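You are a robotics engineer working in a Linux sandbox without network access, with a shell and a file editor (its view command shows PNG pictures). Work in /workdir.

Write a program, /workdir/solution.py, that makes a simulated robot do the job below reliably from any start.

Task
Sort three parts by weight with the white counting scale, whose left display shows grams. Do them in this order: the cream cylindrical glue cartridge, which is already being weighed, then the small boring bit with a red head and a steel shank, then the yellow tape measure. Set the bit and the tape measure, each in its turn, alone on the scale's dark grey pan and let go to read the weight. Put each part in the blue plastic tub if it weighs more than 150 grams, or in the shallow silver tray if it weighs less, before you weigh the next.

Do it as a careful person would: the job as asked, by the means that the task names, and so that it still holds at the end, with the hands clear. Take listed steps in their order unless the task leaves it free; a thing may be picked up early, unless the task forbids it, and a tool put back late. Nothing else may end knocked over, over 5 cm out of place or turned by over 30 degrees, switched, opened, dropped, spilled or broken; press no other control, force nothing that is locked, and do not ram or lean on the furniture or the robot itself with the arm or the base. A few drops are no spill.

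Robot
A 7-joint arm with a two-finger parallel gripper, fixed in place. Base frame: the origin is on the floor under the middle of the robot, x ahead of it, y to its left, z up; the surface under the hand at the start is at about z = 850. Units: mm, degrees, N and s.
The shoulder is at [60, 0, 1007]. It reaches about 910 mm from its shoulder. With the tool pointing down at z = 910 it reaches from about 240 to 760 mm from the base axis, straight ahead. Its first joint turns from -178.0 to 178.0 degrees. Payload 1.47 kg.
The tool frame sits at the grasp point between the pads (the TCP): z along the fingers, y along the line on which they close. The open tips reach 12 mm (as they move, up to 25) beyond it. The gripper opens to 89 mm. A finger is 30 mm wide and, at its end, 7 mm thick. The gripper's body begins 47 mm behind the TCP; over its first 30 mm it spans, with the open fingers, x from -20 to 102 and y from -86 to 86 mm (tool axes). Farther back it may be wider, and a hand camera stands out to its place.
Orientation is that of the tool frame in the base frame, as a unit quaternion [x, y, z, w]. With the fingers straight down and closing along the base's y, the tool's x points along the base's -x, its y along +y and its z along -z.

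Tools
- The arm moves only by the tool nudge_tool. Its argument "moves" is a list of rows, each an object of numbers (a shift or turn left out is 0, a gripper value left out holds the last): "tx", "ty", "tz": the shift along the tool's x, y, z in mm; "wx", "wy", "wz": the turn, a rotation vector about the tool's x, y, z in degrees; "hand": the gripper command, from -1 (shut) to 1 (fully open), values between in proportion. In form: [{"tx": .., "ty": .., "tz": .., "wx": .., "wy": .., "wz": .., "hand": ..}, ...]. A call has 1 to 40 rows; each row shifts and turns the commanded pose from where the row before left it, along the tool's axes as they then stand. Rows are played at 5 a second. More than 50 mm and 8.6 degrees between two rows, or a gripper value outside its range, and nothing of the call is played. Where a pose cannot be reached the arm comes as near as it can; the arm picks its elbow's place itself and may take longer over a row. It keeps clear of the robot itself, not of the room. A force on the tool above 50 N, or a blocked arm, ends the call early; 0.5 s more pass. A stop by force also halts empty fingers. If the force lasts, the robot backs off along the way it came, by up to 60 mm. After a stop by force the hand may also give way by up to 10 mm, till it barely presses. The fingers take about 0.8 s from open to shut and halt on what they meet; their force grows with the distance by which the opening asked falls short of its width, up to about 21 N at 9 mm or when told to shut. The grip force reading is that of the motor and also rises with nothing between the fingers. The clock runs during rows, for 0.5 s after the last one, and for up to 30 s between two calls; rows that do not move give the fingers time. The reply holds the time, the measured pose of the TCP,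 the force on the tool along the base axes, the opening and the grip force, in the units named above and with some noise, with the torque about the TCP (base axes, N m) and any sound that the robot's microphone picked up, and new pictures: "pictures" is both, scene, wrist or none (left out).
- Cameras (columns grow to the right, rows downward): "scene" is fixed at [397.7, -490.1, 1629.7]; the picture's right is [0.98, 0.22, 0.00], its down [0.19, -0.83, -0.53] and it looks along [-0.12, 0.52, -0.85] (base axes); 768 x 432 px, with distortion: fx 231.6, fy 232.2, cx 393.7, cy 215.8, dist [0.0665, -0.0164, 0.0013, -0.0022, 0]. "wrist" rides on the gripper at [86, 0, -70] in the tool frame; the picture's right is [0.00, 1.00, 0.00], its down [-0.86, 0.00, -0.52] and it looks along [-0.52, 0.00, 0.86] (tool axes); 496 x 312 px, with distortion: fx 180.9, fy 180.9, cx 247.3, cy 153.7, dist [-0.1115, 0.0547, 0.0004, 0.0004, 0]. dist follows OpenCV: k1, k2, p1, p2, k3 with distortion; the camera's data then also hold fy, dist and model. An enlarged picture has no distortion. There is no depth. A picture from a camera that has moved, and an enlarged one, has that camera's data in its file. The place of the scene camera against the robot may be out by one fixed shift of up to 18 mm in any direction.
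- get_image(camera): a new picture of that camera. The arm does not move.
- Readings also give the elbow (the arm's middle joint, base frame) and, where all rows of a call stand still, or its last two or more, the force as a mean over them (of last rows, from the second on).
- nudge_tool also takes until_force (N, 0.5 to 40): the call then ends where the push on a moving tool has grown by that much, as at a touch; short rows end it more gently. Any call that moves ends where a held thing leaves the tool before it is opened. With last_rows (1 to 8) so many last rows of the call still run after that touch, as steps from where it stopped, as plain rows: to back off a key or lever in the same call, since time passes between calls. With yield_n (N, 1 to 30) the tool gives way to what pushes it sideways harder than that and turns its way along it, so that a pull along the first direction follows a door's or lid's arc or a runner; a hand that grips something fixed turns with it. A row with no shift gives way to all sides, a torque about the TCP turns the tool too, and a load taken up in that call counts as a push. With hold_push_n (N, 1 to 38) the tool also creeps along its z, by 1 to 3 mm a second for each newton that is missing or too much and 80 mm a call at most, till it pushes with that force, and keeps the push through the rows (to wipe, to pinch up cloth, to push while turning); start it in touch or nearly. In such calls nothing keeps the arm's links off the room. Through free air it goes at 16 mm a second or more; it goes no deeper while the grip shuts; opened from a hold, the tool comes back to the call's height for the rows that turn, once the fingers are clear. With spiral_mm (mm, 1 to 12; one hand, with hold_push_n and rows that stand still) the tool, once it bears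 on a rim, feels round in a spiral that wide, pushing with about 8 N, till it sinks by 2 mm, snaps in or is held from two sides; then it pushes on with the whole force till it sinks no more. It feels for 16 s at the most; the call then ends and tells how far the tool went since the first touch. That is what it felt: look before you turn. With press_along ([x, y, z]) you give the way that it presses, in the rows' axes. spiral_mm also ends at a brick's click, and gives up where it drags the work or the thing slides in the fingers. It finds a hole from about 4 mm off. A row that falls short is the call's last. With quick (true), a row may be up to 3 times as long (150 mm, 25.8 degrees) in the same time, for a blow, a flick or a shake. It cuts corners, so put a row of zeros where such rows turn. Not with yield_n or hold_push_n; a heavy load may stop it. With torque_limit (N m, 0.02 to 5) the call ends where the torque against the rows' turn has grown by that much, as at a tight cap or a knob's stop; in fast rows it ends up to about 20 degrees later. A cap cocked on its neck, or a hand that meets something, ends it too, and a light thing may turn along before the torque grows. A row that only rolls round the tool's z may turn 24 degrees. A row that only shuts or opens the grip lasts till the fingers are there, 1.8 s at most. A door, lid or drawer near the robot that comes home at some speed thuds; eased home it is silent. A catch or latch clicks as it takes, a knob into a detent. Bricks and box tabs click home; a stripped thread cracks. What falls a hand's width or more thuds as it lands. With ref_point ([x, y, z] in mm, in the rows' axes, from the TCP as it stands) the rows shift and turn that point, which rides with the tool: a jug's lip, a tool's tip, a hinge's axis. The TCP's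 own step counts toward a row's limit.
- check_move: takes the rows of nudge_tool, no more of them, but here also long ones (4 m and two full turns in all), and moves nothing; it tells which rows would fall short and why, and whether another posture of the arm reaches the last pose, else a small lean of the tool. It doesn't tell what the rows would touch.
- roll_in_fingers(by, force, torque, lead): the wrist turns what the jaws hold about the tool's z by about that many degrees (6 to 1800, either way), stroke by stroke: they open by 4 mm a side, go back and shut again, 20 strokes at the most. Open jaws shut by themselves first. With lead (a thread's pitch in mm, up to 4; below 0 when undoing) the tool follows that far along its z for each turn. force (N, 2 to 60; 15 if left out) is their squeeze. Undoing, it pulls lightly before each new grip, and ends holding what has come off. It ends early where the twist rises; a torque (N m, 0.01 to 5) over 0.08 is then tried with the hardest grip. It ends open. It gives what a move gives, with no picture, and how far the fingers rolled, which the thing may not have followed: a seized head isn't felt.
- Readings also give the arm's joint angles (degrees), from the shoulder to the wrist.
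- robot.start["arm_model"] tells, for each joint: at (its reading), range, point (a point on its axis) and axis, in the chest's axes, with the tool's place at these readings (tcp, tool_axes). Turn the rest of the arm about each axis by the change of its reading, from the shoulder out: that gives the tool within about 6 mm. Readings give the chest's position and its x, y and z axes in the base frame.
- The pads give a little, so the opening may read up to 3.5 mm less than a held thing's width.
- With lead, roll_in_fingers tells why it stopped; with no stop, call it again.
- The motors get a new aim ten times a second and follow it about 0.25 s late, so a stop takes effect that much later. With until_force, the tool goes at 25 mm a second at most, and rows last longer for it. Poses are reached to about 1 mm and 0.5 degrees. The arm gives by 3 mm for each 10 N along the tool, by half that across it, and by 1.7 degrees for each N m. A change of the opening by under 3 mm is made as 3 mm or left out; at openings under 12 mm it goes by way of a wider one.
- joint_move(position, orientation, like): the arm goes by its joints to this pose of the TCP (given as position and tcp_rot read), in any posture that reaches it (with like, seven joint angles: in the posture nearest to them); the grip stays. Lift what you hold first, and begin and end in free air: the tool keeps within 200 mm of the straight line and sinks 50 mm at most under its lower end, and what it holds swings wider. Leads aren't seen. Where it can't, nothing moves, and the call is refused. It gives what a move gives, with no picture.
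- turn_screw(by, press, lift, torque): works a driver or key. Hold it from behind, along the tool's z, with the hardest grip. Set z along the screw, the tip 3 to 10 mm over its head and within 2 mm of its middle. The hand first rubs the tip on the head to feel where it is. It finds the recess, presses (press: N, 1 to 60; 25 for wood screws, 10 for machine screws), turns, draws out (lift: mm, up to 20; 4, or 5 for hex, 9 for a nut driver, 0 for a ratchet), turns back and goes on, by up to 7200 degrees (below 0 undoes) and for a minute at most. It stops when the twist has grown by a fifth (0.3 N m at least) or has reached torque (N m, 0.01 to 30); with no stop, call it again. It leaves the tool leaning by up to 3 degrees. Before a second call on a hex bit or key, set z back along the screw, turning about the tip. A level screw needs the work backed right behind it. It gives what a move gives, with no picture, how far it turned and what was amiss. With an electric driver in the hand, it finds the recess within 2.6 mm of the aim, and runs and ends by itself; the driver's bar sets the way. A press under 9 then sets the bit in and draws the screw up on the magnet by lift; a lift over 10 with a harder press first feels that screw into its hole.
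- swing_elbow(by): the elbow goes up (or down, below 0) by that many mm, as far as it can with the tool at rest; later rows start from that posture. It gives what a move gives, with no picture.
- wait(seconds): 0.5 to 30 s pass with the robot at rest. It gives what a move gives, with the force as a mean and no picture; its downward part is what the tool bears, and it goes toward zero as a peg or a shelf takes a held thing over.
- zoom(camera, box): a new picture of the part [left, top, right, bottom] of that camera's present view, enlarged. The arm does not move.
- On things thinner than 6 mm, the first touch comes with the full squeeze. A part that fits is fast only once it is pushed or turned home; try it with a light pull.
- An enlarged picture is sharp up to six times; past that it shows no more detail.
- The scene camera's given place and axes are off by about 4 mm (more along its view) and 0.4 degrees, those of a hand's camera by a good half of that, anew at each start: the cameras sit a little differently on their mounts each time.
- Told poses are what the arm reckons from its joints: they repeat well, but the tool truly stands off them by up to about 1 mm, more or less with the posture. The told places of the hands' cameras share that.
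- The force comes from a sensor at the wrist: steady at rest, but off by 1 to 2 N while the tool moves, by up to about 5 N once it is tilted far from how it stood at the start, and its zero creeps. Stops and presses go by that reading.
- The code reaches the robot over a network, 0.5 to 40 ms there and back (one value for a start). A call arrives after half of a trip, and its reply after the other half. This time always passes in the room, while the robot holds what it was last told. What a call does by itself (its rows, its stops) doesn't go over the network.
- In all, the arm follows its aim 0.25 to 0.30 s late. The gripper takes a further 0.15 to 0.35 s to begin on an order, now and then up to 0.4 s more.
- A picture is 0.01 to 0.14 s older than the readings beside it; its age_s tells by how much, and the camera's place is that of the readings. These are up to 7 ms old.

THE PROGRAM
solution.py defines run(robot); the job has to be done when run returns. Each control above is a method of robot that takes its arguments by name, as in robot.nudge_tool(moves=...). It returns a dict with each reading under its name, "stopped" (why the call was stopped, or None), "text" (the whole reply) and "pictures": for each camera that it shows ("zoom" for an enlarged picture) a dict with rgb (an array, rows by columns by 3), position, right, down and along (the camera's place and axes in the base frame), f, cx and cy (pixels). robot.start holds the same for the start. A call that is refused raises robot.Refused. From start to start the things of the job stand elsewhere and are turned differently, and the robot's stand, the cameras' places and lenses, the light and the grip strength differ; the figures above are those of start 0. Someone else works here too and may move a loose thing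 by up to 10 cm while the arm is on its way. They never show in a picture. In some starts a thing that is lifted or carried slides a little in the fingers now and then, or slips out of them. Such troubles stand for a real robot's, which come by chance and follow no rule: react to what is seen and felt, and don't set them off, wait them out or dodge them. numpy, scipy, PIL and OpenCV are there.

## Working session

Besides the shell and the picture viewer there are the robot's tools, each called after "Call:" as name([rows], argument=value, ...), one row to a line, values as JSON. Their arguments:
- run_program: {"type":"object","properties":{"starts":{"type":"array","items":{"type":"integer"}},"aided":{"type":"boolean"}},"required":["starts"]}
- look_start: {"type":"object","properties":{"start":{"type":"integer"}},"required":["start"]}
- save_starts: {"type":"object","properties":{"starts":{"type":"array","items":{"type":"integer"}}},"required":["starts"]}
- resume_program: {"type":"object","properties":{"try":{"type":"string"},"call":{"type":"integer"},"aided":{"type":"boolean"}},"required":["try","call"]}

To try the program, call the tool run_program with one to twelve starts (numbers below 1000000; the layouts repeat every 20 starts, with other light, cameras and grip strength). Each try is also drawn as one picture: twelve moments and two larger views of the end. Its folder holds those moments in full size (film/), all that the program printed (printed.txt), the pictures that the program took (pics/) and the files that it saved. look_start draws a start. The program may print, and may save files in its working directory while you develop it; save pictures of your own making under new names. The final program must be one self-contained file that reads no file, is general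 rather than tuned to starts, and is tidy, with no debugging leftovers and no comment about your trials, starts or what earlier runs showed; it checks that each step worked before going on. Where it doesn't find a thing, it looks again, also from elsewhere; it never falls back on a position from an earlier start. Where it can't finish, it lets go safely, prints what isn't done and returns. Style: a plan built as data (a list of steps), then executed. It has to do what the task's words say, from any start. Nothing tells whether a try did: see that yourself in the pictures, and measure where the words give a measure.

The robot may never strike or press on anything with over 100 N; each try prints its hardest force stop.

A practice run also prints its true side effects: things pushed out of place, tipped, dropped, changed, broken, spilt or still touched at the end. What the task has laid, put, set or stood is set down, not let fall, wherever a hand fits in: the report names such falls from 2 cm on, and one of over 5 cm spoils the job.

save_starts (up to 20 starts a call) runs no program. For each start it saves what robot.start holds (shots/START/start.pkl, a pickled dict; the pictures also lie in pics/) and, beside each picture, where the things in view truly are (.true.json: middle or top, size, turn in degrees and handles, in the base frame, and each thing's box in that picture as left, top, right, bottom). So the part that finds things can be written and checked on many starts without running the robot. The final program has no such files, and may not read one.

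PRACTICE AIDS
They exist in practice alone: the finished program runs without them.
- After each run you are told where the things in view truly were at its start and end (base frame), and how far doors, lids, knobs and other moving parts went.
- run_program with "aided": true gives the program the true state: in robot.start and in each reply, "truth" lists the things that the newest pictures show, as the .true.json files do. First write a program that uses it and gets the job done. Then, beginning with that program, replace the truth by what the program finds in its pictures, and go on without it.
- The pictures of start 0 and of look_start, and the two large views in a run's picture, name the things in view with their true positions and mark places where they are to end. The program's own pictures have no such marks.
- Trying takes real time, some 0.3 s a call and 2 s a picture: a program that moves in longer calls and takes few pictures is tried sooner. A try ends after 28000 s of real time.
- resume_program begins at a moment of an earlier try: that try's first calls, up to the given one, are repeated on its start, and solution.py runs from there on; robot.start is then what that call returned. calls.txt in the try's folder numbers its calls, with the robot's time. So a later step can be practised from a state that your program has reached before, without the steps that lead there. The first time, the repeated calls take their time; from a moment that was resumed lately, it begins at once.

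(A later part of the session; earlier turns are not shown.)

View /tmp/a.png

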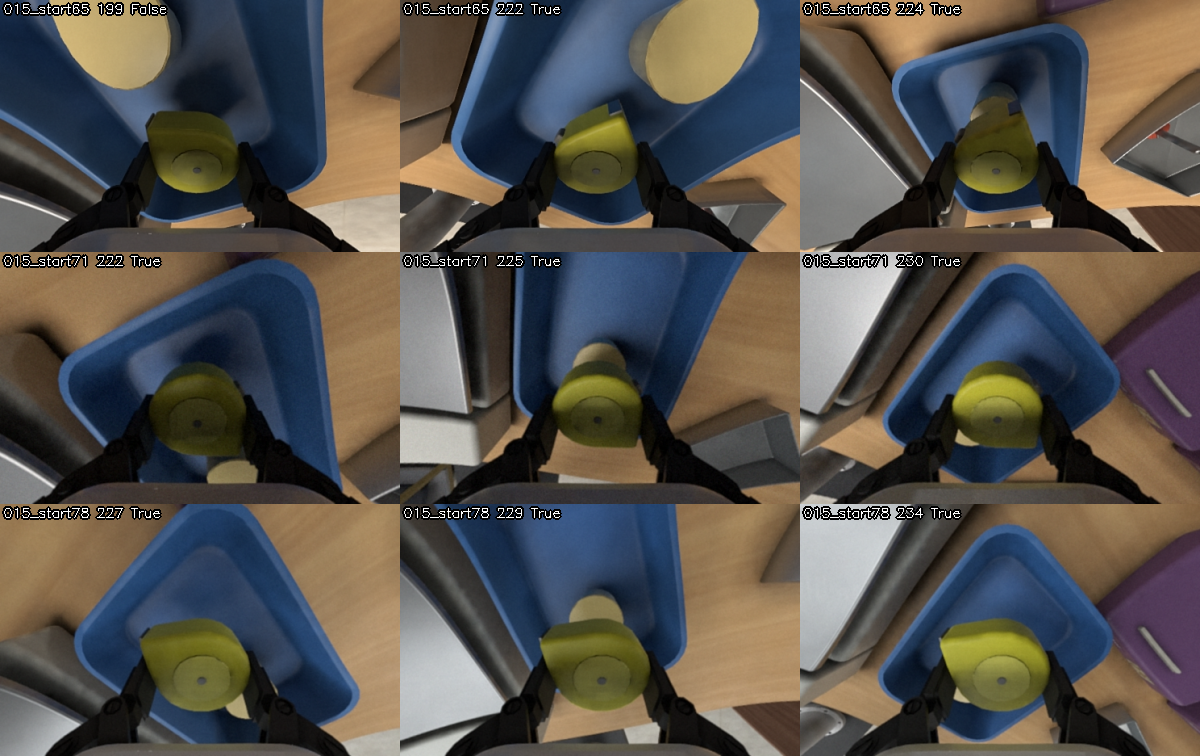

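```bash
cd /workdir/dev; wc -l main.py; sed -n 1,420p main.py
```

```text
1414 main.py
"""Weigh three parts on the counting scale and sort them into the tub or the tray.

Things are found by colour and located by fitting their known shapes to the
outlines in the pictures.  A height map of the bench guides the hand.  Units are
mm, degrees, N and g.  A thing's pose is (x, y, height it rests on, yaw).
"""
from dataclasses import dataclass, replace
from itertools import product

import cv2
import numpy as np
from scipy.ndimage import map_coordinates
from scipy.optimize import least_squares
from scipy.spatial.transform import Rotation

PLAN = [
    ("survey", None),
    ("weigh", "glue cartridge"),
    ("sort", "glue cartridge"),
    ("weigh", "boring bit"),
    ("sort", "boring bit"),
    ("weigh", "tape measure"),
    ("sort", "tape measure"),
    ("confirm", None),
]
LIMIT_GRAMS = 150
ATTEMPTS = 8
TIGHT = 10            # a grip that costs more than this calls for a look round
SURE = 0.8            # an outline that matches this well leaves no doubt

BENCH_Z = 850.0
SHOULDER = np.array([60.0, 0.0, 1007.0])
REACH = 900.0
WRIST_LENGTH = 247.0
CAMERA_IN_TOOL = np.array([86.0, 0.0, -70.0])
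CAMERA_LEAN = 31.0
MOUNT_PLAY = np.array([2.5, 2.5, 3.5, 0.25, 0.25, 0.25])
FULL_OPENING = 89.0
RELEASE = 18.0
FRESH_SPOT = 60.0
MAX_TWIST = 138.0
PITCHES = (0, 10, 20, 30, 40, 50)
UP = np.array([0.0, 0.0, 1.0])
# The gripper's body, its plug and the camera, as (x0, x1, half width, z0, z1) in tool axes.
HAND_BOXES = ((-22, 27, 50, -70, -46), (-27, 32, 52, -130, -70), (-58, -27, 22, -130, -81), (27, 107, 20, -100, -64))


class Setback(Exception):
    """A move did not work out; look again and retry."""


class GiveUp(Exception):
    """The step cannot be finished."""


# ------------------------------------------------------------------ shapes

def heading(angle):
    return np.array([np.cos(np.radians(angle)), np.sin(np.radians(angle)), 0.0])


def wrap(angle):
    return (angle + 180.0) % 360.0 - 180.0


def azimuth(point):
    return np.degrees(np.arctan2(point[1] - SHOULDER[1], point[0] - SHOULDER[0]))


def polar(angle, radius, z):
    return np.array([*SHOULDER[:2], z]) + radius * heading(angle)


def frame(yaw):
    return np.array([heading(yaw), heading(yaw + 90), UP])


def to_base(points, pose):
    return np.asarray(points, float) @ frame(pose[3]) + pose[:3]


def to_local(points, pose):
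    return (np.asarray(points, float) - pose[:3]) @ frame(pose[3]).T


def circle(radius, x=0.0, y=0.0):
    return np.array([heading(a)[:2] * radius + (x, y) for a in range(0, 360, 15)])


def rectangle(x0, x1, y0, y1, corner=0.0):
    points = [(x0 + corner, y0 + corner), (x1 - corner, y0 + corner),
              (x1 - corner, y1 - corner), (x0 + corner, y1 - corner)]
    return np.vstack([circle(corner, *p) for p in points]) if corner else np.array(points, float)


def prism(outline, z0, z1):
    return np.array([(x, y, z) for z in (z0, z1) for x, y in outline])


def on_side(outline, thickness):
    """A prism lying with its axis along y."""
    return np.array([(x, y, z - outline[:, 1].min())
                     for y in (-thickness / 2, thickness / 2) for x, z in outline])


@dataclass(frozen=True)
class Hold:
    """One way to take a part between the pads."""
    height: float         # of the contact over the surface
    width: float
    headings: tuple = ()  # usable hand yaws relative to the part's; empty for any
    penalty: float = 0
    depth: float = 0      # of the contact beyond the TCP
    shift: float = 0      # of the pads, sideways
    spare: float = 28     # the fingers open this much wider than the part

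    @property
    def opening(self):
        return min(self.width + self.spare, FULL_OPENING)

    def variants(self):
        """This hold, and less comfortable forms of it for tight spots."""
        return [replace(self, shift=shift, spare=self.spare - less, penalty=self.penalty + abs(shift) + less / 2)
                for shift, less in product((0, -7, 7), (0, 14))]

    def pose(self, foot, yaw, pitch):
        """The hand round a part that stands at a point, drawn back until its tips clear the surface."""
        (across, _, along), lean = HandPose(foot, yaw, pitch).axes, np.radians(pitch)
        offset = UP * self.height + across * self.shift - along * self.depth
        room = offset[2] - tip_reach(self.width) * np.cos(lean) - 15 * np.sin(lean) - 3.5
        return HandPose(foot + offset + along * min(room, 0) / np.cos(lean), yaw, pitch)


@dataclass(frozen=True, eq=False)
class Stance:
    """One way in which a part can rest, and how to grip it then."""
    body: np.ndarray      # corners of the coloured body
    radius: float         # room that the whole part takes
    height: float
    yaw_period: int       # turn after which it looks the same; 0 if round
    holds: tuple

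    @property
    def bounds(self):
        return np.vstack([self.body, prism(circle(min(self.radius, 31)), 0, self.height)])

    def longest_slide(self, hold):
        """How far the part can slide down in the fingers and still be held."""
        return self.height - hold.height - hold.depth + tip_reach(hold.width)

    def hanging(self, hold):
        """The room that the part needs when it is carried, with a slide allowed for."""
        return prism(circle(self.radius), min(15 - self.longest_slide(hold), -15), self.height)


def around(sides, most):
    return tuple(side + off for side in sides for off in range(-most, most + 1, 12))


TAPE_OUTLINE = np.vstack([circle(31.5), [(32.5, -32.5)]])
ENDS, FLANKS = (0, 180), (90, 270)
PART_COLOURS = {"glue cartridge": "cream", "boring bit": "red", "tape measure": "yellow"}
# Each part upright, and fallen on its side.
STANCES = {
    "glue cartridge": (
        Stance(prism(circle(31), 0, 60), 31, 60, 0, (Hold(38, 62), Hold(48, 62, penalty=3))),
        Stance(on_side(circle(31), 60), 43, 62, 180, (Hold(34, 61, around(ENDS + FLANKS, 24)),
                                                      Hold(34, 61, around(ENDS + FLANKS, 24), 5, depth=10)))),
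    "boring bit": (
        Stance(prism(circle(17.5), 0, 10), 18, 62, 0, (Hold(46, 10), Hold(60, 10, penalty=4))),
        Stance(on_side(circle(17.5), 12), 50, 35, 180, (Hold(17, 35, around(FLANKS, 12)),
                                                        Hold(30, 10, around(ENDS, 24), 10, depth=18)))),
    "tape measure": (
        Stance(prism(TAPE_OUTLINE, 1, 32), 44, 34, 360, (Hold(18, 65, around(ENDS + FLANKS, 12) + (135, 315)),
                                                         Hold(22, 65, around(ENDS + FLANKS, 24), 22, depth=12))),
        Stance(on_side(TAPE_OUTLINE, 32), 40, 64, 360, (Hold(42, 33, around(ENDS, 24)),
                                                        Hold(34, 65, around(FLANKS, 24), 4, depth=6)))),
}


@dataclass(frozen=True, eq=False)
class Station:
    """A box-like thing that parts are set on or in."""
    colour: str
    body: np.ndarray
    size: tuple
    height: float
    floor: tuple          # (x0, x1, y0, y1) of the surface that takes parts
    floor_height: float
    flare: float          # how far the walls lean out
    best_spots: tuple


STATIONS = {
    "scale": Station("grey", np.vstack([prism(rectangle(-200, -115, -138, 138), 8, 86),
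                                        prism(rectangle(-110, 190, -135, 135), 8, 86)]),
                     (392, 276), 86, (-110, 190, -135, 135), 86, 0, ((0, 0),)),
    "tub": Station("blue", np.vstack([prism(rectangle(-132, 132, -97, 97, 33), 66, 70),
                                      prism(rectangle(-116, 116, -81, 81, 25), 0, 1)]),
                   (264, 194), 70, (-110, 110, -76, 76), 4, 12, ((-50, 0), (50, 0))),
    "tray": Station("grey", prism(rectangle(-100, 100, -80, 80), 0, 40),
                    (200, 160), 40, (-94, 94, -74, 74), 3, 0, ((-30, 0), (0, 0), (30, 0))),
}
# Features of the scale in its own frame; its front faces -x.
TARE_BUTTON = prism(circle(12.5, -160, 90), 88, 100)
DIAL = prism(rectangle(-230, -198, -122, -78), 25, 66)
GRAMS_WINDOW = np.array([(-200, 127, 65.5), (-200, 41, 65.5), (-200, 41, 35.5), (-200, 127, 35.5)])
DISPLAYS = prism(rectangle(-203, -197, -58, 131), 31, 70)
HOUSING_END = -115.0


@dataclass
class Sighting:
    stance: Stance
    pose: np.ndarray
    match: float

    @property
    def middle(self):
        return self.pose[:3] + UP * self.stance.height / 2

    def agrees(self, other):
        period = min(self.stance.yaw_period, 180)
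        turn = period and abs((self.pose[3] - other.pose[3] + period / 2) % period - period / 2)
        return self.stance is other.stance and np.linalg.norm(self.middle - other.middle) < 5 and turn < 15


def best_of(sightings):
    return max(filter(None, sightings), key=lambda sighting: sighting.match, default=None)


@dataclass
class Visit:
    """How the hand comes to a spot, to take a part or to leave one."""
    cost: float
    hold: Hold
    spot: np.ndarray
    pose: "HandPose"
    hover: "HandPose"


@dataclass
class Load:
    """A part in the fingers."""
    name: str
    part: Sighting        # as it stood before
    grip: Visit
    width: float

    @property
    def body(self):
        """Corners of the room that it needs, in tool axes."""
        corners = self.grip.spot + self.part.stance.hanging(self.grip.hold)
        return (corners - self.grip.pose.position) @ self.grip.pose.axes.T


# -------------------------------------------------------------------- hand

@dataclass(frozen=True, eq=False)
class HandPose:
    """TCP position, heading of the camera side, and lean of the fingers toward it."""
    position: np.ndarray
    yaw: float
    pitch: float

    @property
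    def axes(self):
        out, lean = heading(self.yaw), np.radians(self.pitch)
        return np.array([out * np.cos(lean) + UP * np.sin(lean), heading(self.yaw - 90),
                         out * np.sin(lean) - UP * np.cos(lean)])

    @property
    def twist(self):
        return wrap(self.yaw - azimuth(self.position))

    def at_height(self, z):
        return replace(self, position=np.array([*self.position[:2], z]))

    def carry(self, points):
        return points @ self.axes + self.position

    def resembles(self, other):
        return (np.linalg.norm((self.position - other.position)[:2]) < 15
                and abs(wrap(self.yaw - other.yaw)) < 25 and abs(self.pitch - other.pitch) < 15)

    def stretch(self):
        """Distance from the shoulder to the wrist joint."""
        axis = self.axes[2]
        flange = self.position - WRIST_LENGTH * axis - SHOULDER
        along = flange @ axis
        return np.hypot(along, np.linalg.norm(flange - along * axis) - 76)

    def in_reach(self):
        return 230 < self.stretch() < 636 and abs(self.twist) <= MAX_TWIST


def tip_reach(opening):
    """How far the finger tips stand out beyond the TCP."""
    return 25 - 13 * (max(opening - 10, 0) / 79) ** 2


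def finger_blocks(opening):
    """Corners of the convex pieces of both fingers, in tool axes."""
    half, tip, spread = opening / 2, tip_reach(opening), opening / FULL_OPENING
    knuckle_y, knuckle_z = 60 + 26 * spread, -44 - 16 * spread
    finger = [(half, tip), (half + 8, tip), (half + 15, tip - 12), (half + 15, tip - 46), (half, tip - 46)]
    link = [(half + 15, tip - 39), (knuckle_y - 4, knuckle_z + 8), (knuckle_y, knuckle_z - 6), (50, -85), (half / 2, -47)]
    return [np.array([(x, side * y, z) for x in (-width, width) for y, z in profile])
            for side in (-1, 1) for profile, width in ((finger, 15), (link, 13))]


def hand_points(opening):
    """Points on the hand and the wrist, in tool axes."""
    points = [prism(circle(radius), z, z) for radius, z in ((45, -140), (50, -180), (90, -200), (125, -220))]
    for block in finger_blocks(opening):
        for face in np.split(block, 2):
            edge = np.vstack([np.linspace(a, b, 4, endpoint=False) for a, b in zip(face, np.roll(face, -1, 0))])
            points += [edge, edge * (0, 1, 1)]
    for x0, x1, y, z0, z1 in HAND_BOXES:
        xs, ys, zs = (np.linspace(a, b, 2 + (b - a) // 14) for a, b in ((x0, x1), (-y, y), (z0, z1)))
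        points.append([(u, v, w) for u in xs for v in ys for w in zs if w == z1 or u == x0 or u == x1 and abs(v) == y])
    return np.unique(np.vstack(points).round(1), axis=0)


def closing_points(hold):
    """Points on the open hand and in the room that its pads sweep as they close."""
    ys = np.linspace(-hold.opening / 2, hold.opening / 2, 15)
    return np.vstack([hand_points(hold.opening), [(x, y, tip_reach(hold.width)) for x in (-15, 0, 15) for y in ys]])


# ------------------------------------------------------------------ vision

def chroma(rgb):
    """Log red/green and log blue/green, which shading leaves alone, and the brightness."""
    smooth = cv2.GaussianBlur(rgb.astype(np.float32), (0, 0), 0.8) + 3
    return np.log(smooth[..., 0] / smooth[..., 1]), np.log(smooth[..., 2] / smooth[..., 1]), smooth.max(2)


def wood_chroma(rgb):
    """The bench's colour in this picture, as the reference for the camera's colour cast."""
    a, b, bright = chroma(rgb)
    orange = (a > 0.1) & (a < 0.42) & (b < -0.18) & (b > -0.65) & (bright > 70) & (bright < 250)
    if orange.sum() < 500:
        raise GiveUp("the bench is not in view")
    centre = np.median(a[orange]), np.median(b[orange])
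    for _ in range(4):
        near = orange & (abs(a - centre[0]) < 0.05) & (abs(b - centre[1]) < 0.08)
        centre = a[near].mean(), b[near].mean()
    return centre


def disc(radius):
    return cv2.getStructuringElement(cv2.MORPH_ELLIPSE, (2 * radius + 1,) * 2)


def signed_distance(mask):
    """Distance to the mask's edge in cells, negative inside."""
    mask = mask.astype(np.uint8)
    outside = cv2.distanceTransform(1 - mask, cv2.DIST_L2, 5)
    inside = cv2.distanceTransform(mask, cv2.DIST_L2, 5)
    return np.where(mask, 0.5 - np.minimum(inside, 1e4), np.minimum(outside, 1e4) - 0.5)


def sample(image, pixels, interpolation=cv2.INTER_LINEAR):
    grid = np.atleast_3d(pixels.T).T.astype(np.float32) if pixels.ndim == 2 else pixels.astype(np.float32)
    values = cv2.remap(image, grid, None, interpolation, borderMode=cv2.BORDER_REPLICATE)
    return values[0] if pixels.ndim == 2 else values


class Camera:
    """The geometry of one picture."""

    def __init__(self, picture):
        self.rgb = np.ascontiguousarray(picture["rgb"])
        self.shape = self.rgb.shape[:2]
        self.told = np.array(picture["position"], float), np.array([picture[k] for k in ("right", "down", "along")], float)
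        self.origin, self.axes = self.told
        self.focal = np.array([picture["f"], picture.get("fy", picture["f"])], float)
        self.centre = np.array([picture["cx"], picture["cy"]], float)
        self.distortion = np.array(picture.get("dist", np.zeros(5)), float)

    def remount(self, correction):
        """Correct the told place by a shift and a turn in the camera's own axes."""
        origin, axes = self.told
        self.origin = origin + correction[:3] @ axes
        self.axes = Rotation.from_rotvec(correction[3:], degrees=True).as_matrix().T @ axes
        return self

    def pinhole(self, points):
        local = (points - self.origin) @ self.axes.T
        return local[..., :2] / np.maximum(local[..., 2:], 1e-3)

    def project(self, points):
        flat = self.pinhole(points)
        x, y = flat[..., 0], flat[..., 1]
        k1, k2, p1, p2, _ = self.distortion
        r2 = x * x + y * y
        near = np.minimum(r2, 4.5)
        gain = 1 + near * (k1 + k2 * near)
        slant = near / np.maximum(r2, 1e-9)
        bent = np.stack([x * gain + slant * (2 * p1 * x * y + p2 * (r2 + 2 * x * x)),
                         y * gain + slant * (2 * p2 * x * y + p1 * (r2 + 2 * y * y))], -1)
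        return np.clip(bent * self.focal + self.centre, -5000, 5000)

    def on_level(self, pixel, z):
        """Where a pixel's ray meets a level, or None."""
        stop = (cv2.TERM_CRITERIA_COUNT, 30, 0)
        bent = ((np.array(pixel, float) - self.centre) / self.focal).reshape(1, 1, 2)
        flat = cv2.undistortPointsIter(bent, np.eye(3), self.distortion, None, None, stop).ravel()
        ray = np.append(flat, 1) @ self.axes
        return self.origin + ray * (z - self.origin[2]) / ray[2] if ray[2] < -0.1 else None

    def pixel_size(self, point):
        return max((point - self.origin) @ self.axes[2], 20.0) / self.focal[0]

    def outline(self, corners, count=72):
        """Points along a convex body's outline, and their outward normals in the picture."""
        flat = self.pinhole(corners)
        order = cv2.convexHull(flat.astype(np.float32), returnPoints=False).ravel()
        edges = flat[np.roll(order, -1)] - flat[order]
```

```bash
cd /workdir/dev; sed -n 420,900p main.py
```

```text
        edges = flat[np.roll(order, -1)] - flat[order]
        lengths = np.linalg.norm(edges, axis=1) + 1e-9
        ends = np.cumsum(lengths)
        marks = (np.arange(count) + 0.5) / count * ends[-1]
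        index = np.searchsorted(ends, marks)
        left = ((ends[index] - marks) / lengths[index])[:, None]
        points = corners[order[index]] * left + corners[np.roll(order, -1)[index]] * (1 - left)
        return points, edges[index, ::-1] * (1, -1) / lengths[index, None]

    def cover(self, corners):
        """Mask of the pixels that a convex body covers."""
        mask = np.zeros(self.shape, np.uint8)
        if ((corners - self.origin) @ self.axes[2]).min() > 5:
            polygon = self.project(self.outline(corners, 200)[0])
            cv2.fillPoly(mask, [polygon.round().astype(np.int32)], 1)
        return mask > 0


class View(Camera):
    """A picture sorted into colours, less what the hand and its load hide."""

    def __init__(self, picture, wood, hiding=()):
        super().__init__(picture)
        a, b, bright = chroma(self.rgb)
        a, b, lit = a - wood[0], b - wood[1], bright > 38
        sallow = -(a + 0.62 * b)
        yellow = lit & (sallow > 0.1) & ((b < -0.17) | ((a < -0.175) & (b < 0.08)))
        tan = lit & (abs(sallow) < 0.06) & (b < 0.17) & (b > -0.2)
        # Dark glossy things mirror the bench's hue, but not its brightness.
        wood_level = max(np.percentile(bright[tan], 75), 150) if tan.any() else 255
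        self.colours = {
            "tan": tan,
            "wood": tan & (bright > 0.62 * wood_level),
            "cream": lit & (sallow > 0.06) & (b < 0.17) & (b > -0.2) & ~yellow,
            "yellow": yellow,
            "red": lit & (sallow < -0.25) & (b < 0.38) & (a > 0.12),
            "blue": (a < -0.38) & (b > 0.52),
            "grey": (b >= 0.17) & (b < 0.52) & (a < 0.0) & (a > -0.42),
        }
        hidden = np.zeros(self.shape, np.uint8)
        for corners in hiding:
            hidden |= self.cover(corners)
        if hiding:
            hidden[int(0.88 * self.shape[0]):] = 1
        self.open = np.pad(cv2.dilate(hidden, disc(7))[2:-2, 2:-2] == 0, 2)

    def sees(self, pixels):
        return sample(self.open.view(np.uint8), pixels, cv2.INTER_NEAREST) > 0


def fit(pose, targets, tolerance, free=(0, 1, 3)):
    """Vary the free entries of a pose until its bodies' outlines lie on the edges of their masks.

    A target is (view, signed distance to the mask, corners, lowest height that counts).
    Blur makes a mask a little too large or too small, so that is fitted as well.
    Returns the pose, how well the outlines match (0 to 1) and the share of them in view.
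    """
    pose, bleed = np.array(pose, float), 0.0
    steps = np.eye(4)[list(free)]
    for slack in (30, 24, 16, 12, 8, 6, 5, 5, None):
        slopes, gaps, shown = [], [], []
        for view, distance, corners, lowest in targets:
            points, normals = view.outline(to_base(corners, pose))
            local, pixels = to_local(points, pose), view.project(points)
            counts = local[:, 2] >= lowest
            keep = counts & view.sees(pixels)
            moved = [((view.project(to_base(local, pose + step)) - pixels) * normals).sum(1) for step in steps]
            grain = view.pixel_size(points.mean(0))
            slopes.append(np.stack([*moved, np.ones(len(points))], 1)[keep] * grain)
            gaps.append((sample(distance, pixels)[keep] + bleed) * grain)
            shown.append(keep.sum() / max(counts.sum(), 1))
        slope, gap = np.vstack(slopes), np.concatenate(gaps)
        grain = slope[:, -1]
        if len(gap) < 12:
            return pose, 0.0, 0.0
        if slack is None:
            return pose, np.exp(-0.5 * (gap / (tolerance * np.maximum(grain, 1.8))) ** 2).mean(), max(shown)
        weight = np.maximum(1 - (gap / np.maximum(slack, 3 * grain)) ** 2, 0) ** 2
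        normal = slope.T @ (slope * weight[:, None]) + 0.3 * np.eye(slope.shape[1])
        normal[-1, -1] *= 2
        change = -np.linalg.solve(normal, slope.T @ (weight * gap))
        pose, bleed = pose + change[:-1] @ steps, np.clip(bleed + change[-1], -1.0, 1.7)


# ----------------------------------------------------------------- display

GLYPH_ROWS = """
............ ............ ............ ............ ............ ............ ............ ............ ............ ............
.....+++.... ............ ....++++.... ....++++.... .......++... ............ .....+++.... ............ .....+++.... ....+++.....
...######+.. ...+####.... ..+######+.. ..+######+.. .....+####.. .#########+. ...######+.. +##########. ..+#######.. ..+######...
..+#######+. ..+#####.... .+########+. .+########+. .....#####.. .#########+. ..########+. +##########. ..#########. .+########..
..###++####. .#######.... .####++####. .####++####. ....+#####.. .###++++++.. .+###++####. .+#########. .####..+###+ .####++###+.
.+###...###. .##++###.... +###...+###. +###....###. ....######.. .###........ .###+...##+. .......+###. .###+...###+ +###...+###.
.###+...###+ .#..+###.... .+++...+###. ..+.....###. ...#######.. .###........ .###........ .......###.. .###+...###+ +###....###.
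.###+...+##+ ....+###.... .......+###. .......+###. ..+##++###.. .###.+#++... +###..++.... ......+##+.. .+###...###+ +###....###.
.###+...+##+ ....+###.... ......+###+. .....+####+. ..###.+###.. +#########.. +########+.. ......###... ..####+####. +###...+###.
.###+...+### ....+###.... ......####.. ....#####+.. .+##..+###.. +#########+. +#########+. .....###+... ...#######.. +###+..####+
.###+...+### ....+###.... ....+####... ....######.. .###..+###.. +###+++####. +####++####. .....###.... ..########+. .##########.
.###+...+### ....+###.... ...+####.... .....++####. ###...+###.. .++....+###+ +###+..+###+ ....###+.... .+###..+###+ ..#########.
.###+...+##+ ....+###.... ..+####..... ........###+ ###+++####++ ........###+ +###....###+ ....###+.... .###+...#### ...+##+.###.
.###+...###+ ....+###.... ..####...... .+++....#### ############ ........###+ +###....###+ ...+###..... .###....+### ........###.
.+###...###. ....+###.... .####....... +###....###+ ############ +##+....###. .###+...###+ ...####..... .###+...+### .+++...+###.
..###+.+###. ....####.... +####++++++. +####..+###+ ......####.. +###+..####. .####..####. ...###+..... .####...#### .###+.+###+.
..########+. .##########. ###########+ .##########. ......+###.. .#########+. .+########+. ...###+..... .+#########. .#########..
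...######+.. +##########. ###########. ..########.. ......+###.. ..#######+.. ..+######+.. ...###+..... ..########+. ..#######...
....+##+.... .+++++#+#++. +++++++++++. ...++##++... .......++... ...++##+.... ....+##+.... ...+++...... ....+###+... ...+###+....
............ ............ ............ ............ ............ ............ ............ ............ ............ ............
"""
INK = {".": 0.0, "+": 0.5, "#": 1.0}
GLYPHS = [np.array([[INK[c] for c in row.split()[digit]] for row in GLYPH_ROWS.split("\n")[1:-1]], np.float32)
          for digit in range(10)]
DIGIT_PITCH = 19.2
PIXELS_PER_MM = 3


def window_ink(camera, scale_pose):
    """The grams window seen square on, as a map of its lit strokes, or None."""
    corners = to_base(GRAMS_WINDOW, scale_pose)
    across, down = corners[1] - corners[0], corners[3] - corners[0]
    size = (np.linalg.norm([across, down], axis=1) * PIXELS_PER_MM).round().astype(int)
    u, v = np.meshgrid(np.arange(-50, size[0] + 50) / size[0], np.arange(-50, size[1] + 50) / size[1])
    face = sample(camera.rgb, camera.project(corners[0] + u[..., None] * across + v[..., None] * down))
    red, green = face[..., 0].astype(float), face[..., 1].astype(float)
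    glass = ((green < 0.45 * np.percentile(green, 70)) | (red > 1.45 * green + 10)).astype(np.uint8)
    glass = cv2.morphologyEx(glass, cv2.MORPH_CLOSE, np.ones((5, 5)))
    cv2.drawContours(glass, cv2.findContours(glass, cv2.RETR_EXTERNAL, cv2.CHAIN_APPROX_NONE)[0], -1, 1, -1)
    glass = cv2.morphologyEx(glass, cv2.MORPH_OPEN, np.ones((25, 25)))
    contours = cv2.findContours(glass, cv2.RETR_EXTERNAL, cv2.CHAIN_APPROX_NONE)[0]
    edge = max(contours, key=cv2.contourArea, default=None)
    if edge is None or not 0.75 < cv2.contourArea(edge) / size.prod() < 1.3:
        return None
    edge = edge[:, 0].astype(np.float32)
    square = np.float32([(0, 0), (1, 0), (1, 1), (0, 1)])
    found = np.array([edge[np.argmax(edge @ (corner - 0.5))] for corner in square])
    warp = cv2.getPerspectiveTransform(found, square * size.astype(np.float32))
    window = cv2.warpPerspective(face[..., 0], warp, tuple(size)).astype(np.float32)
    window = np.pad(window[3:-3, 4:-4], ((3, 3), (4, 4)))
    return np.clip(window / max(np.percentile(window, 97), 60) * 2.5 - 1, 0, 1)


def read_number(ink):
    """The centred number in a window, or None unless its digits explain all of the ink."""
    best, best_match = None, 0.85
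    height, width = ink.shape
    padded = np.pad(ink, 8)
    for count, zoom in ((1, 1.0), (2, 1.0), (3, 1.0), (4, 0.95)):
        size = round(DIGIT_PITCH * PIXELS_PER_MM * zoom), round(height * zoom)
        glyphs = [cv2.resize(glyph, size) for glyph in GLYPHS]
        drawn, text = np.zeros_like(padded), ""
        for place in range(count):
            left, top = round(width / 2 + (place - count / 2) * size[0]) + 3, (height - size[1]) // 2 + 3
            cell = padded[top:top + size[1] + 10, left:left + size[0] + 10]
            scores = [cv2.minMaxLoc(cv2.matchTemplate(cell, glyph, cv2.TM_CCOEFF_NORMED)) for glyph in glyphs]
            digit = int(np.argmax([score[1] for score in scores]))
            x, y = np.add(scores[digit][3], (left, top))
            drawn[y:y + size[1], x:x + size[0]] += glyphs[digit]
            text += str(digit) if scores[digit][1] > 0.78 else "?"
        match = (drawn * padded).sum() / (np.linalg.norm(drawn) * np.linalg.norm(padded) + 1e-6)
        if text.isdigit() and match > best_match:
            best, best_match = int(text), match
    return best


# ------------------------------------------------------------------- bench

class Bench:
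    """What is known of the bench: its extent, the things on it, and how high they stand."""

    CELL = 4.0
    CORNER = np.array([-900.0, -1100.0])
    LEVELS = BENCH_Z + np.arange(0, 217, 12)
    LAYER = 6.0

    def __init__(self):
        x, y = np.meshgrid(np.arange(self.CORNER[0], 1150, self.CELL), np.arange(self.CORNER[1], 1100, self.CELL))
        self.ground = np.stack([x, y, np.full(x.shape, BENCH_Z)], -1)
        self.remoteness = np.hypot(x - SHOULDER[0], y - SHOULDER[1])
        self.top = np.zeros(x.shape, bool)
        self.ceiling = np.full(x.shape, self.LEVELS[-1], np.float32)
        self.stations = {}
        self.parts = {}

    def cells(self, points):
        index = ((points[..., :2] - self.CORNER) / self.CELL).round().astype(int)
        return np.clip(index[..., 1], 0, self.top.shape[0] - 1), np.clip(index[..., 0], 0, self.top.shape[1] - 1)

    def footprint(self, corners, grow=0):
        mask = np.zeros(self.top.shape, np.uint8)
        rows, columns = self.cells(corners)
        cv2.fillConvexPoly(mask, cv2.convexHull(np.stack([columns, rows], 1).astype(np.int32)), 1)
        return cv2.dilate(mask, disc(grow)) > 0

    def evidence(self, views, colour, height):
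        """For each cell, whether the views show a colour at that height (+1) or not (-1)."""
        votes, voters = np.zeros(self.top.shape, np.float32), np.zeros(self.top.shape, np.float32)
        for view in views:
            pixels = view.project(self.ground + UP * height)
            seen = view.sees(pixels)
            votes += seen * (2.0 * sample(view.colours[colour].view(np.uint8), pixels, cv2.INTER_NEAREST) - 1)
            voters += seen
        return votes / np.maximum(voters, 1) * (self.remoteness < REACH + 150)

    def find_top(self, views):
        wood = np.any([self.evidence([view], "wood", 0) > 0 for view in views], axis=0)
        wood = cv2.morphologyEx(wood.astype(np.uint8), cv2.MORPH_OPEN, disc(4))
        count, labels, stats, _ = cv2.connectedComponentsWithStats(wood)
        if count < 2:
            raise GiveUp("the bench is not in view")
        areas = stats[1:, cv2.CC_STAT_AREA]
        self.top = self.footprint(self.ground[np.isin(labels, 1 + np.flatnonzero(areas > 0.2 * areas.max()))])

    def find_station(self, name, views):
        """Search the views for a station; keep its pose if its outline fits."""
        station = STATIONS[name]
        votes = self.evidence(views, station.colour, station.height) * self.top
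        for other, pose in self.stations.items():
            if other == "scale" != name:
                votes[self.footprint(to_base(STATIONS[other].body, pose))] = -1
        distances = [signed_distance(view.colours[station.colour]) for view in views]
        targets = [(view, d, station.body, station.height - 5) for view, d in zip(views, distances)]
        flips = (0,)
        if name == "scale":
            targets += [(view, signed_distance(view.colours["blue"]), TARE_BUTTON, 0) for view in views]
            flips = (0, 180)
        best, best_score = None, 0
        for (guess, contrast), flip in product(self.rectangles(votes, station.size), flips):
            pose, match, shown = fit(guess + (0, 0, 0, flip), targets, 2)
            if match > 0.5 and shown > 0.5 and match * shown * contrast > best_score:
                best, best_score = pose, match * shown * contrast
        if best is not None:
            self.move_station(name, best)
        return best is not None

    def move_station(self, name, pose):
        """Note a station's new pose; what it holds has moved with it."""
        before = self.stations.get(name, pose)
        turn = 0 if name == "scale" else wrap(2 * (pose[3] - before[3])) / 2
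        for part in self.parts.values():
            if self.station_under(part.middle) == name:
                place = to_base(to_local(part.pose[:3], before), np.append(pose[:3], before[3] + turn))
                part.pose = np.append(place, part.pose[3] + turn)
        self.stations[name] = pose

    def rectangles(self, votes, size):
        """The few reachable rectangles of this size that stand out most in the votes, as (pose, contrast)."""
        cell = 2 * self.CELL
        votes = cv2.blur(votes, (3, 3))[::2, ::2]
        span = np.arange(-int(0.85 * size[0] / cell), int(0.85 * size[0] / cell) + 1) * cell
        offsets = np.stack(np.meshgrid(span, span), -1)
        yaws, scores = range(0, 180, 5), []
        for yaw in yaws:
            beyond = (abs(offsets @ frame(yaw)[:2, :2].T) - np.divide(size, 2)).max(-1)
            inside, ring = beyond < 0, (beyond > 0) & (beyond < 24)
            scores.append(cv2.filter2D(votes, -1, np.float32(inside / inside.sum() - ring / ring.sum())))
        best_yaw, score = np.argmax(scores, 0), np.max(scores, 0) * (self.remoteness[::2, ::2] < REACH)
        for _ in range(3):
            _, peak, _, (column, row) = cv2.minMaxLoc(score)
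            if peak < 0.6:
                return
            yield np.append(self.ground[2 * row, 2 * column], yaws[best_yaw[row, column]]), peak
            cv2.circle(score, (column, row), 8, 0, -1)

    def calibrate(self, views):
        """Refine the stations together with the camera's mount; returns the mount's correction."""
        rims = []
        for index, (name, pose) in enumerate(self.stations.items()):
            station = STATIONS[name]
            for view in views:
                points = view.outline(to_base(station.body, pose))[0]
                points = points[view.sees(view.project(points)) & (points[:, 2] > BENCH_Z + station.height - 5)]
                rims.append((index, view, to_local(points, pose), signed_distance(view.colours[station.colour])))
        starts = np.array(list(self.stations.values()))

        def unpack(x):
            x, y, yaw, bleed = x[6:].reshape(4, -1)
            return starts + np.stack([x, y, 0 * x, yaw], 1), bleed

        def gaps(x):
            poses, bleed = unpack(x)
            for view in views:
                view.remount(x[:6])
            pixels = [view.project(to_base(rim, poses[index])) for index, view, rim, _ in rims]
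            misses = [map_coordinates(distance, p.T[::-1], float, 1, "nearest") + bleed[index]
                      for p, (index, _, _, distance) in zip(pixels, rims)]
            return np.concatenate([np.tanh(np.concatenate(misses) / 2), x[:6] / MOUNT_PLAY, bleed])

        best = least_squares(gaps, np.zeros(6 + 4 * len(starts)), loss="soft_l1", x_scale="jac", max_nfev=15).x
        self.stations = dict(zip(self.stations, unpack(best)[0]))
        for view in views:
            view.remount(best[:6])
        return best[:6]

    def station_under(self, point):
        for name, pose in self.stations.items():
            if np.all(abs(to_local(point, pose)[:2]) < np.divide(STATIONS[name].size, 2)):
                return name
        return None

    def level_under(self, point):
        name = self.station_under(point)
        return BENCH_Z + (STATIONS[name].floor_height if name else 0)

    def find_part(self, name, views):
        """The best fit of a part to the patches of its colour, or None.

        In one view it has to rest on a known surface; several views also tell its height.
        """
        found = [(view, list(self.patches(name, view))) for view in views]
        masks = [(view, signed_distance(np.any(patches, axis=0))) for view, patches in found if patches]
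        stereo, sightings = len(masks) > 1, []
        for rank, stance in enumerate(STANCES[name]):
            targets = [(view, distance, stance.body, -1) for view, distance in masks]
            free = [0, 1] + [2] * stereo + [3] * (stance.yaw_period > 0)
            for guess in (g for view, patches in found for patch in patches for g in self.guesses(stance, patch, view)):
                pose, match, shown = fit(guess, targets, 1, free)
                if stereo:
                    level = self.level_under(pose[:3])
                    plausible = match > 0.35 and pose[2] > level - 25
                    pose[2] = pose[2] if pose[2] > level + 8 else level
                else:
                    foot = to_base(prism(circle(12), 0, 0), pose)
                    plausible = match > 0.6 and any(abs(self.level_under(point) - pose[2]) < 10 for point in foot)
                if plausible and shown > 0.6:
                    sightings.append(Sighting(stance, pose, match * shown ** 0.25 - 0.06 * rank))
        return best_of(sightings)

    def patches(self, name, view):
        """Convex masks round the clusters of a part's colour, largest first."""
        colour, scale = view.colours[PART_COLOURS[name]], self.stations["scale"]
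        if PART_COLOURS[name] == "red" and to_local(view.origin, scale)[0] < DISPLAYS[0, 0]:
            colour = colour & ~view.cover(to_base(DISPLAYS, scale))
        if PART_COLOURS[name] == "cream":
            # In the shade cream looks like wood, but no wood shows in front of a station.
            covers = [view.cover(to_base(STATIONS[n].body * (0.93, 0.93, 1), p)) for n, p in self.stations.items()]
            colour = colour | (view.colours["tan"] & np.any(covers, axis=0))
        width = np.ptp(STANCES[name][0].body[:, 1]) * view.focal[0] / max(view.origin[2] - BENCH_Z, 100)
        solid = cv2.morphologyEx((colour & view.open).astype(np.uint8), cv2.MORPH_OPEN, disc(int(width / 16)))
        _, labels, stats, _ = cv2.connectedComponentsWithStats(cv2.dilate(solid, disc(1 + int(width / 6))))
        for label in 1 + np.argsort(-stats[1:, cv2.CC_STAT_AREA])[:8]:
            points = cv2.findNonZero(solid * (labels == label))
            if len(points) >= 12:
                patch = cv2.fillConvexPoly(np.zeros_like(solid), cv2.convexHull(points), 1)
                if any(self.guesses(stance, patch, view) for stance in STANCES[name]):
                    yield patch

    def guesses(self, stance, patch, view):
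        """Rough poses, on the bench or as high as the pan, in which a part would give this patch."""
        pixel, poses = cv2.findNonZero(patch)[:, 0].mean(0), []
        for level in (BENCH_Z, BENCH_Z + STATIONS["scale"].floor_height):
            spot = view.on_level(pixel, level + stance.body[:, 2].mean())
            if spot is None or not self.top[self.cells(spot)]:
                continue
            if abs(self.level_under(spot) - level) < 10:
                level = self.level_under(spot)
            area = view.cover(to_base(stance.body, np.array([*spot[:2], level, 0]))).sum()
            if 0.3 * area < patch.sum() < 2.5 * area:
                poses += [(*spot[:2], level, yaw) for yaw in range(0, max(stance.yaw_period, 1), 45)]
        return poses

    def carve(self, view):
        """Lower the height bound of every cell that this view sees over."""
        ends = np.where(cv2.erode(view.colours["wood"].view(np.uint8), disc(1)), BENCH_Z, np.inf).astype(np.float32)
        for name, pose in self.stations.items():
            station = STATIONS[name]
            lid = view.cover(to_base(station.body[station.body[:, 2] == station.height], pose))
            ends[lid & view.colours[station.colour]] = BENCH_Z + station.height
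        ends[~view.open] = np.inf
        for level in self.LEVELS[self.LEVELS < view.origin[2] - 30]:
            rows, columns = np.nonzero(self.top & (self.ceiling > level))
            pixels = view.project(self.ground[rows, columns] + UP * (level - BENCH_Z)).round().astype(int)
            clear = ends[np.clip(pixels[:, 1], 0, ends.shape[0] - 1), np.clip(pixels[:, 0], 0, ends.shape[1] - 1)] <= level
            self.ceiling[rows[clear], columns[clear]] = level

    def heights(self, without=None):
        """The height map, with the known things drawn in from their shapes."""
        known = np.zeros(self.top.shape, bool)
        drawn = np.full(self.top.shape, BENCH_Z, np.float32)
        for name, pose in self.stations.items():
            station = STATIONS[name]
            known |= self.footprint(to_base(station.body, pose), 4)
            drawn[self.footprint(to_base(station.body, pose))] = BENCH_Z + station.height
            for share in (2 / 3, 1 / 3, 0):
                ring = rectangle(*np.add(station.floor, share * station.flare * np.array([-1, 1, -1, 1])))
                level = station.floor_height + share * (station.height - station.floor_height)
                drawn[self.footprint(to_base(prism(ring, 0, 0), pose))] = BENCH_Z + level
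        solids = [(None, to_base(body, self.stations["scale"])) for body in (TARE_BUTTON, DIAL)]
        solids += [(name, to_base(part.stance.bounds, part.pose)) for name, part in self.parts.items()]
        for name, corners in solids:
            known |= self.footprint(corners, 3)
            if name is None or name != without:
                covered = self.footprint(corners)
                drawn[covered] = np.maximum(drawn[covered], corners[:, 2].max())
        unknown = np.where(self.top & ~known & (self.ceiling > BENCH_Z + 12), self.ceiling, BENCH_Z).astype(np.float32)
        return np.maximum(drawn, cv2.morphologyEx(unknown, cv2.MORPH_OPEN, disc(2)))

    def clearance(self, level, without):
        """A function giving how far points are, sideways, from what stands above a level."""
        heights = self.heights(without)
        layers = np.array([signed_distance(heights > level + self.LAYER * max(k - 1, 1)) * self.CELL for k in range(36)])

        def measure(points):
            layer = np.clip((points[..., 2] - level) // self.LAYER, 0, len(layers) - 1).astype(int)
            return layers[(layer, *self.cells(points))].min(-1)
        return measure

    def headroom(self):
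        """A function giving how far points are above everything near them."""
        heights = cv2.dilate(self.heights(), disc(5))
        return lambda points: (points[..., 2] - heights[self.cells(points)]).min(-1)


# --------------------------------------------------------------------- arm

class Arm:
    """Moves of the arm and the gripper, with the latest readings."""

    def __init__(self, robot):
        self.robot = robot
        self.reading = robot.start

    @property
    def opening(self):
        return self.reading["grip_width"]

    @property
    def rotation(self):
        return Rotation.from_quat(self.reading["tcp_rot"])

    @property
    def pose(self):
        x, y, z = self.rotation.as_matrix().T
        return HandPose(np.array(self.reading["position"], float), np.degrees(np.arctan2(y[0], -y[1])),
                        np.degrees(np.arctan2(x[2], -z[2])))

    def rows(self, path):
        position, rotation, rows = self.pose.position, self.rotation, []
        for pose in path:
            goal = Rotation.from_matrix(pose.axes.T)
            steps = [*rotation.inv().apply(pose.position - position), *(rotation.inv() * goal).as_rotvec(degrees=True)]
            rows.append(dict(zip(("tx", "ty", "tz", "wx", "wy", "wz"), map(float, steps))))
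            position, rotation = pose.position, goal
        return rows

    def play(self, rows, **options):
        self.reading = self.robot.nudge_tool(moves=rows, **options)
        return self.reading["stopped"]

    def follow(self, path, gently=False):
        """Travel through closely spaced poses with a soft start and stop."""
        step, turn = (24, 5.0) if gently else (40, 7.5)
        effort = np.cumsum([0] + [max(np.linalg.norm(b.position - a.position) / step,
                                      np.hypot(wrap(b.yaw - a.yaw), b.pitch - a.pitch) / turn, 1e-6)
                                  for a, b in zip(path, path[1:])])
        count = int(effort[-1]) + 3
        speeds = np.minimum(np.minimum(np.arange(count), np.arange(count)[::-1]) + 1, 3) / 3
        marks = np.cumsum(speeds) / speeds.sum() * effort[-1]
        table = np.array([(*pose.position, pose.yaw, pose.pitch) for pose in path])
        table[:, 3] = np.unwrap(table[:, 3], period=360)
        stops = [HandPose(row[:3], row[3], row[4]) for row in np.array([np.interp(marks, effort, c) for c in table.T]).T]
        for first in range(0, count, 38):
            stopped = self.play(self.rows(stops[first:first + 38]) + [{"tx": 0.0}] * 2)
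            if stopped:
                raise Setback(stopped)
        if np.linalg.norm(self.reading["wrist_force"]) > 12:
            raise Setback("the hand touches something")
        if np.linalg.norm(self.pose.position - path[-1].position) > 12:
            raise Setback("the arm fell short")

    def go(self, goal, gently=False):
        self.follow([self.pose, goal], gently)

    def feel(self, goal, force, step):
        """Creep straight to a pose; returns why it stopped early, or None."""
        start = self.pose.position
        count = int(np.clip(np.linalg.norm(goal.position - start) / step + 1, 1, 40))
        path = [replace(goal, position=p) for p in np.linspace(start, goal.position, count + 1)[1:]]
        return self.play(self.rows(path), until_force=force)

    def unwind(self, goal):
        """Reach a pose with the elbow up and the wrist in the middle of its range."""
        self.reading = self.robot.joint_move(
```

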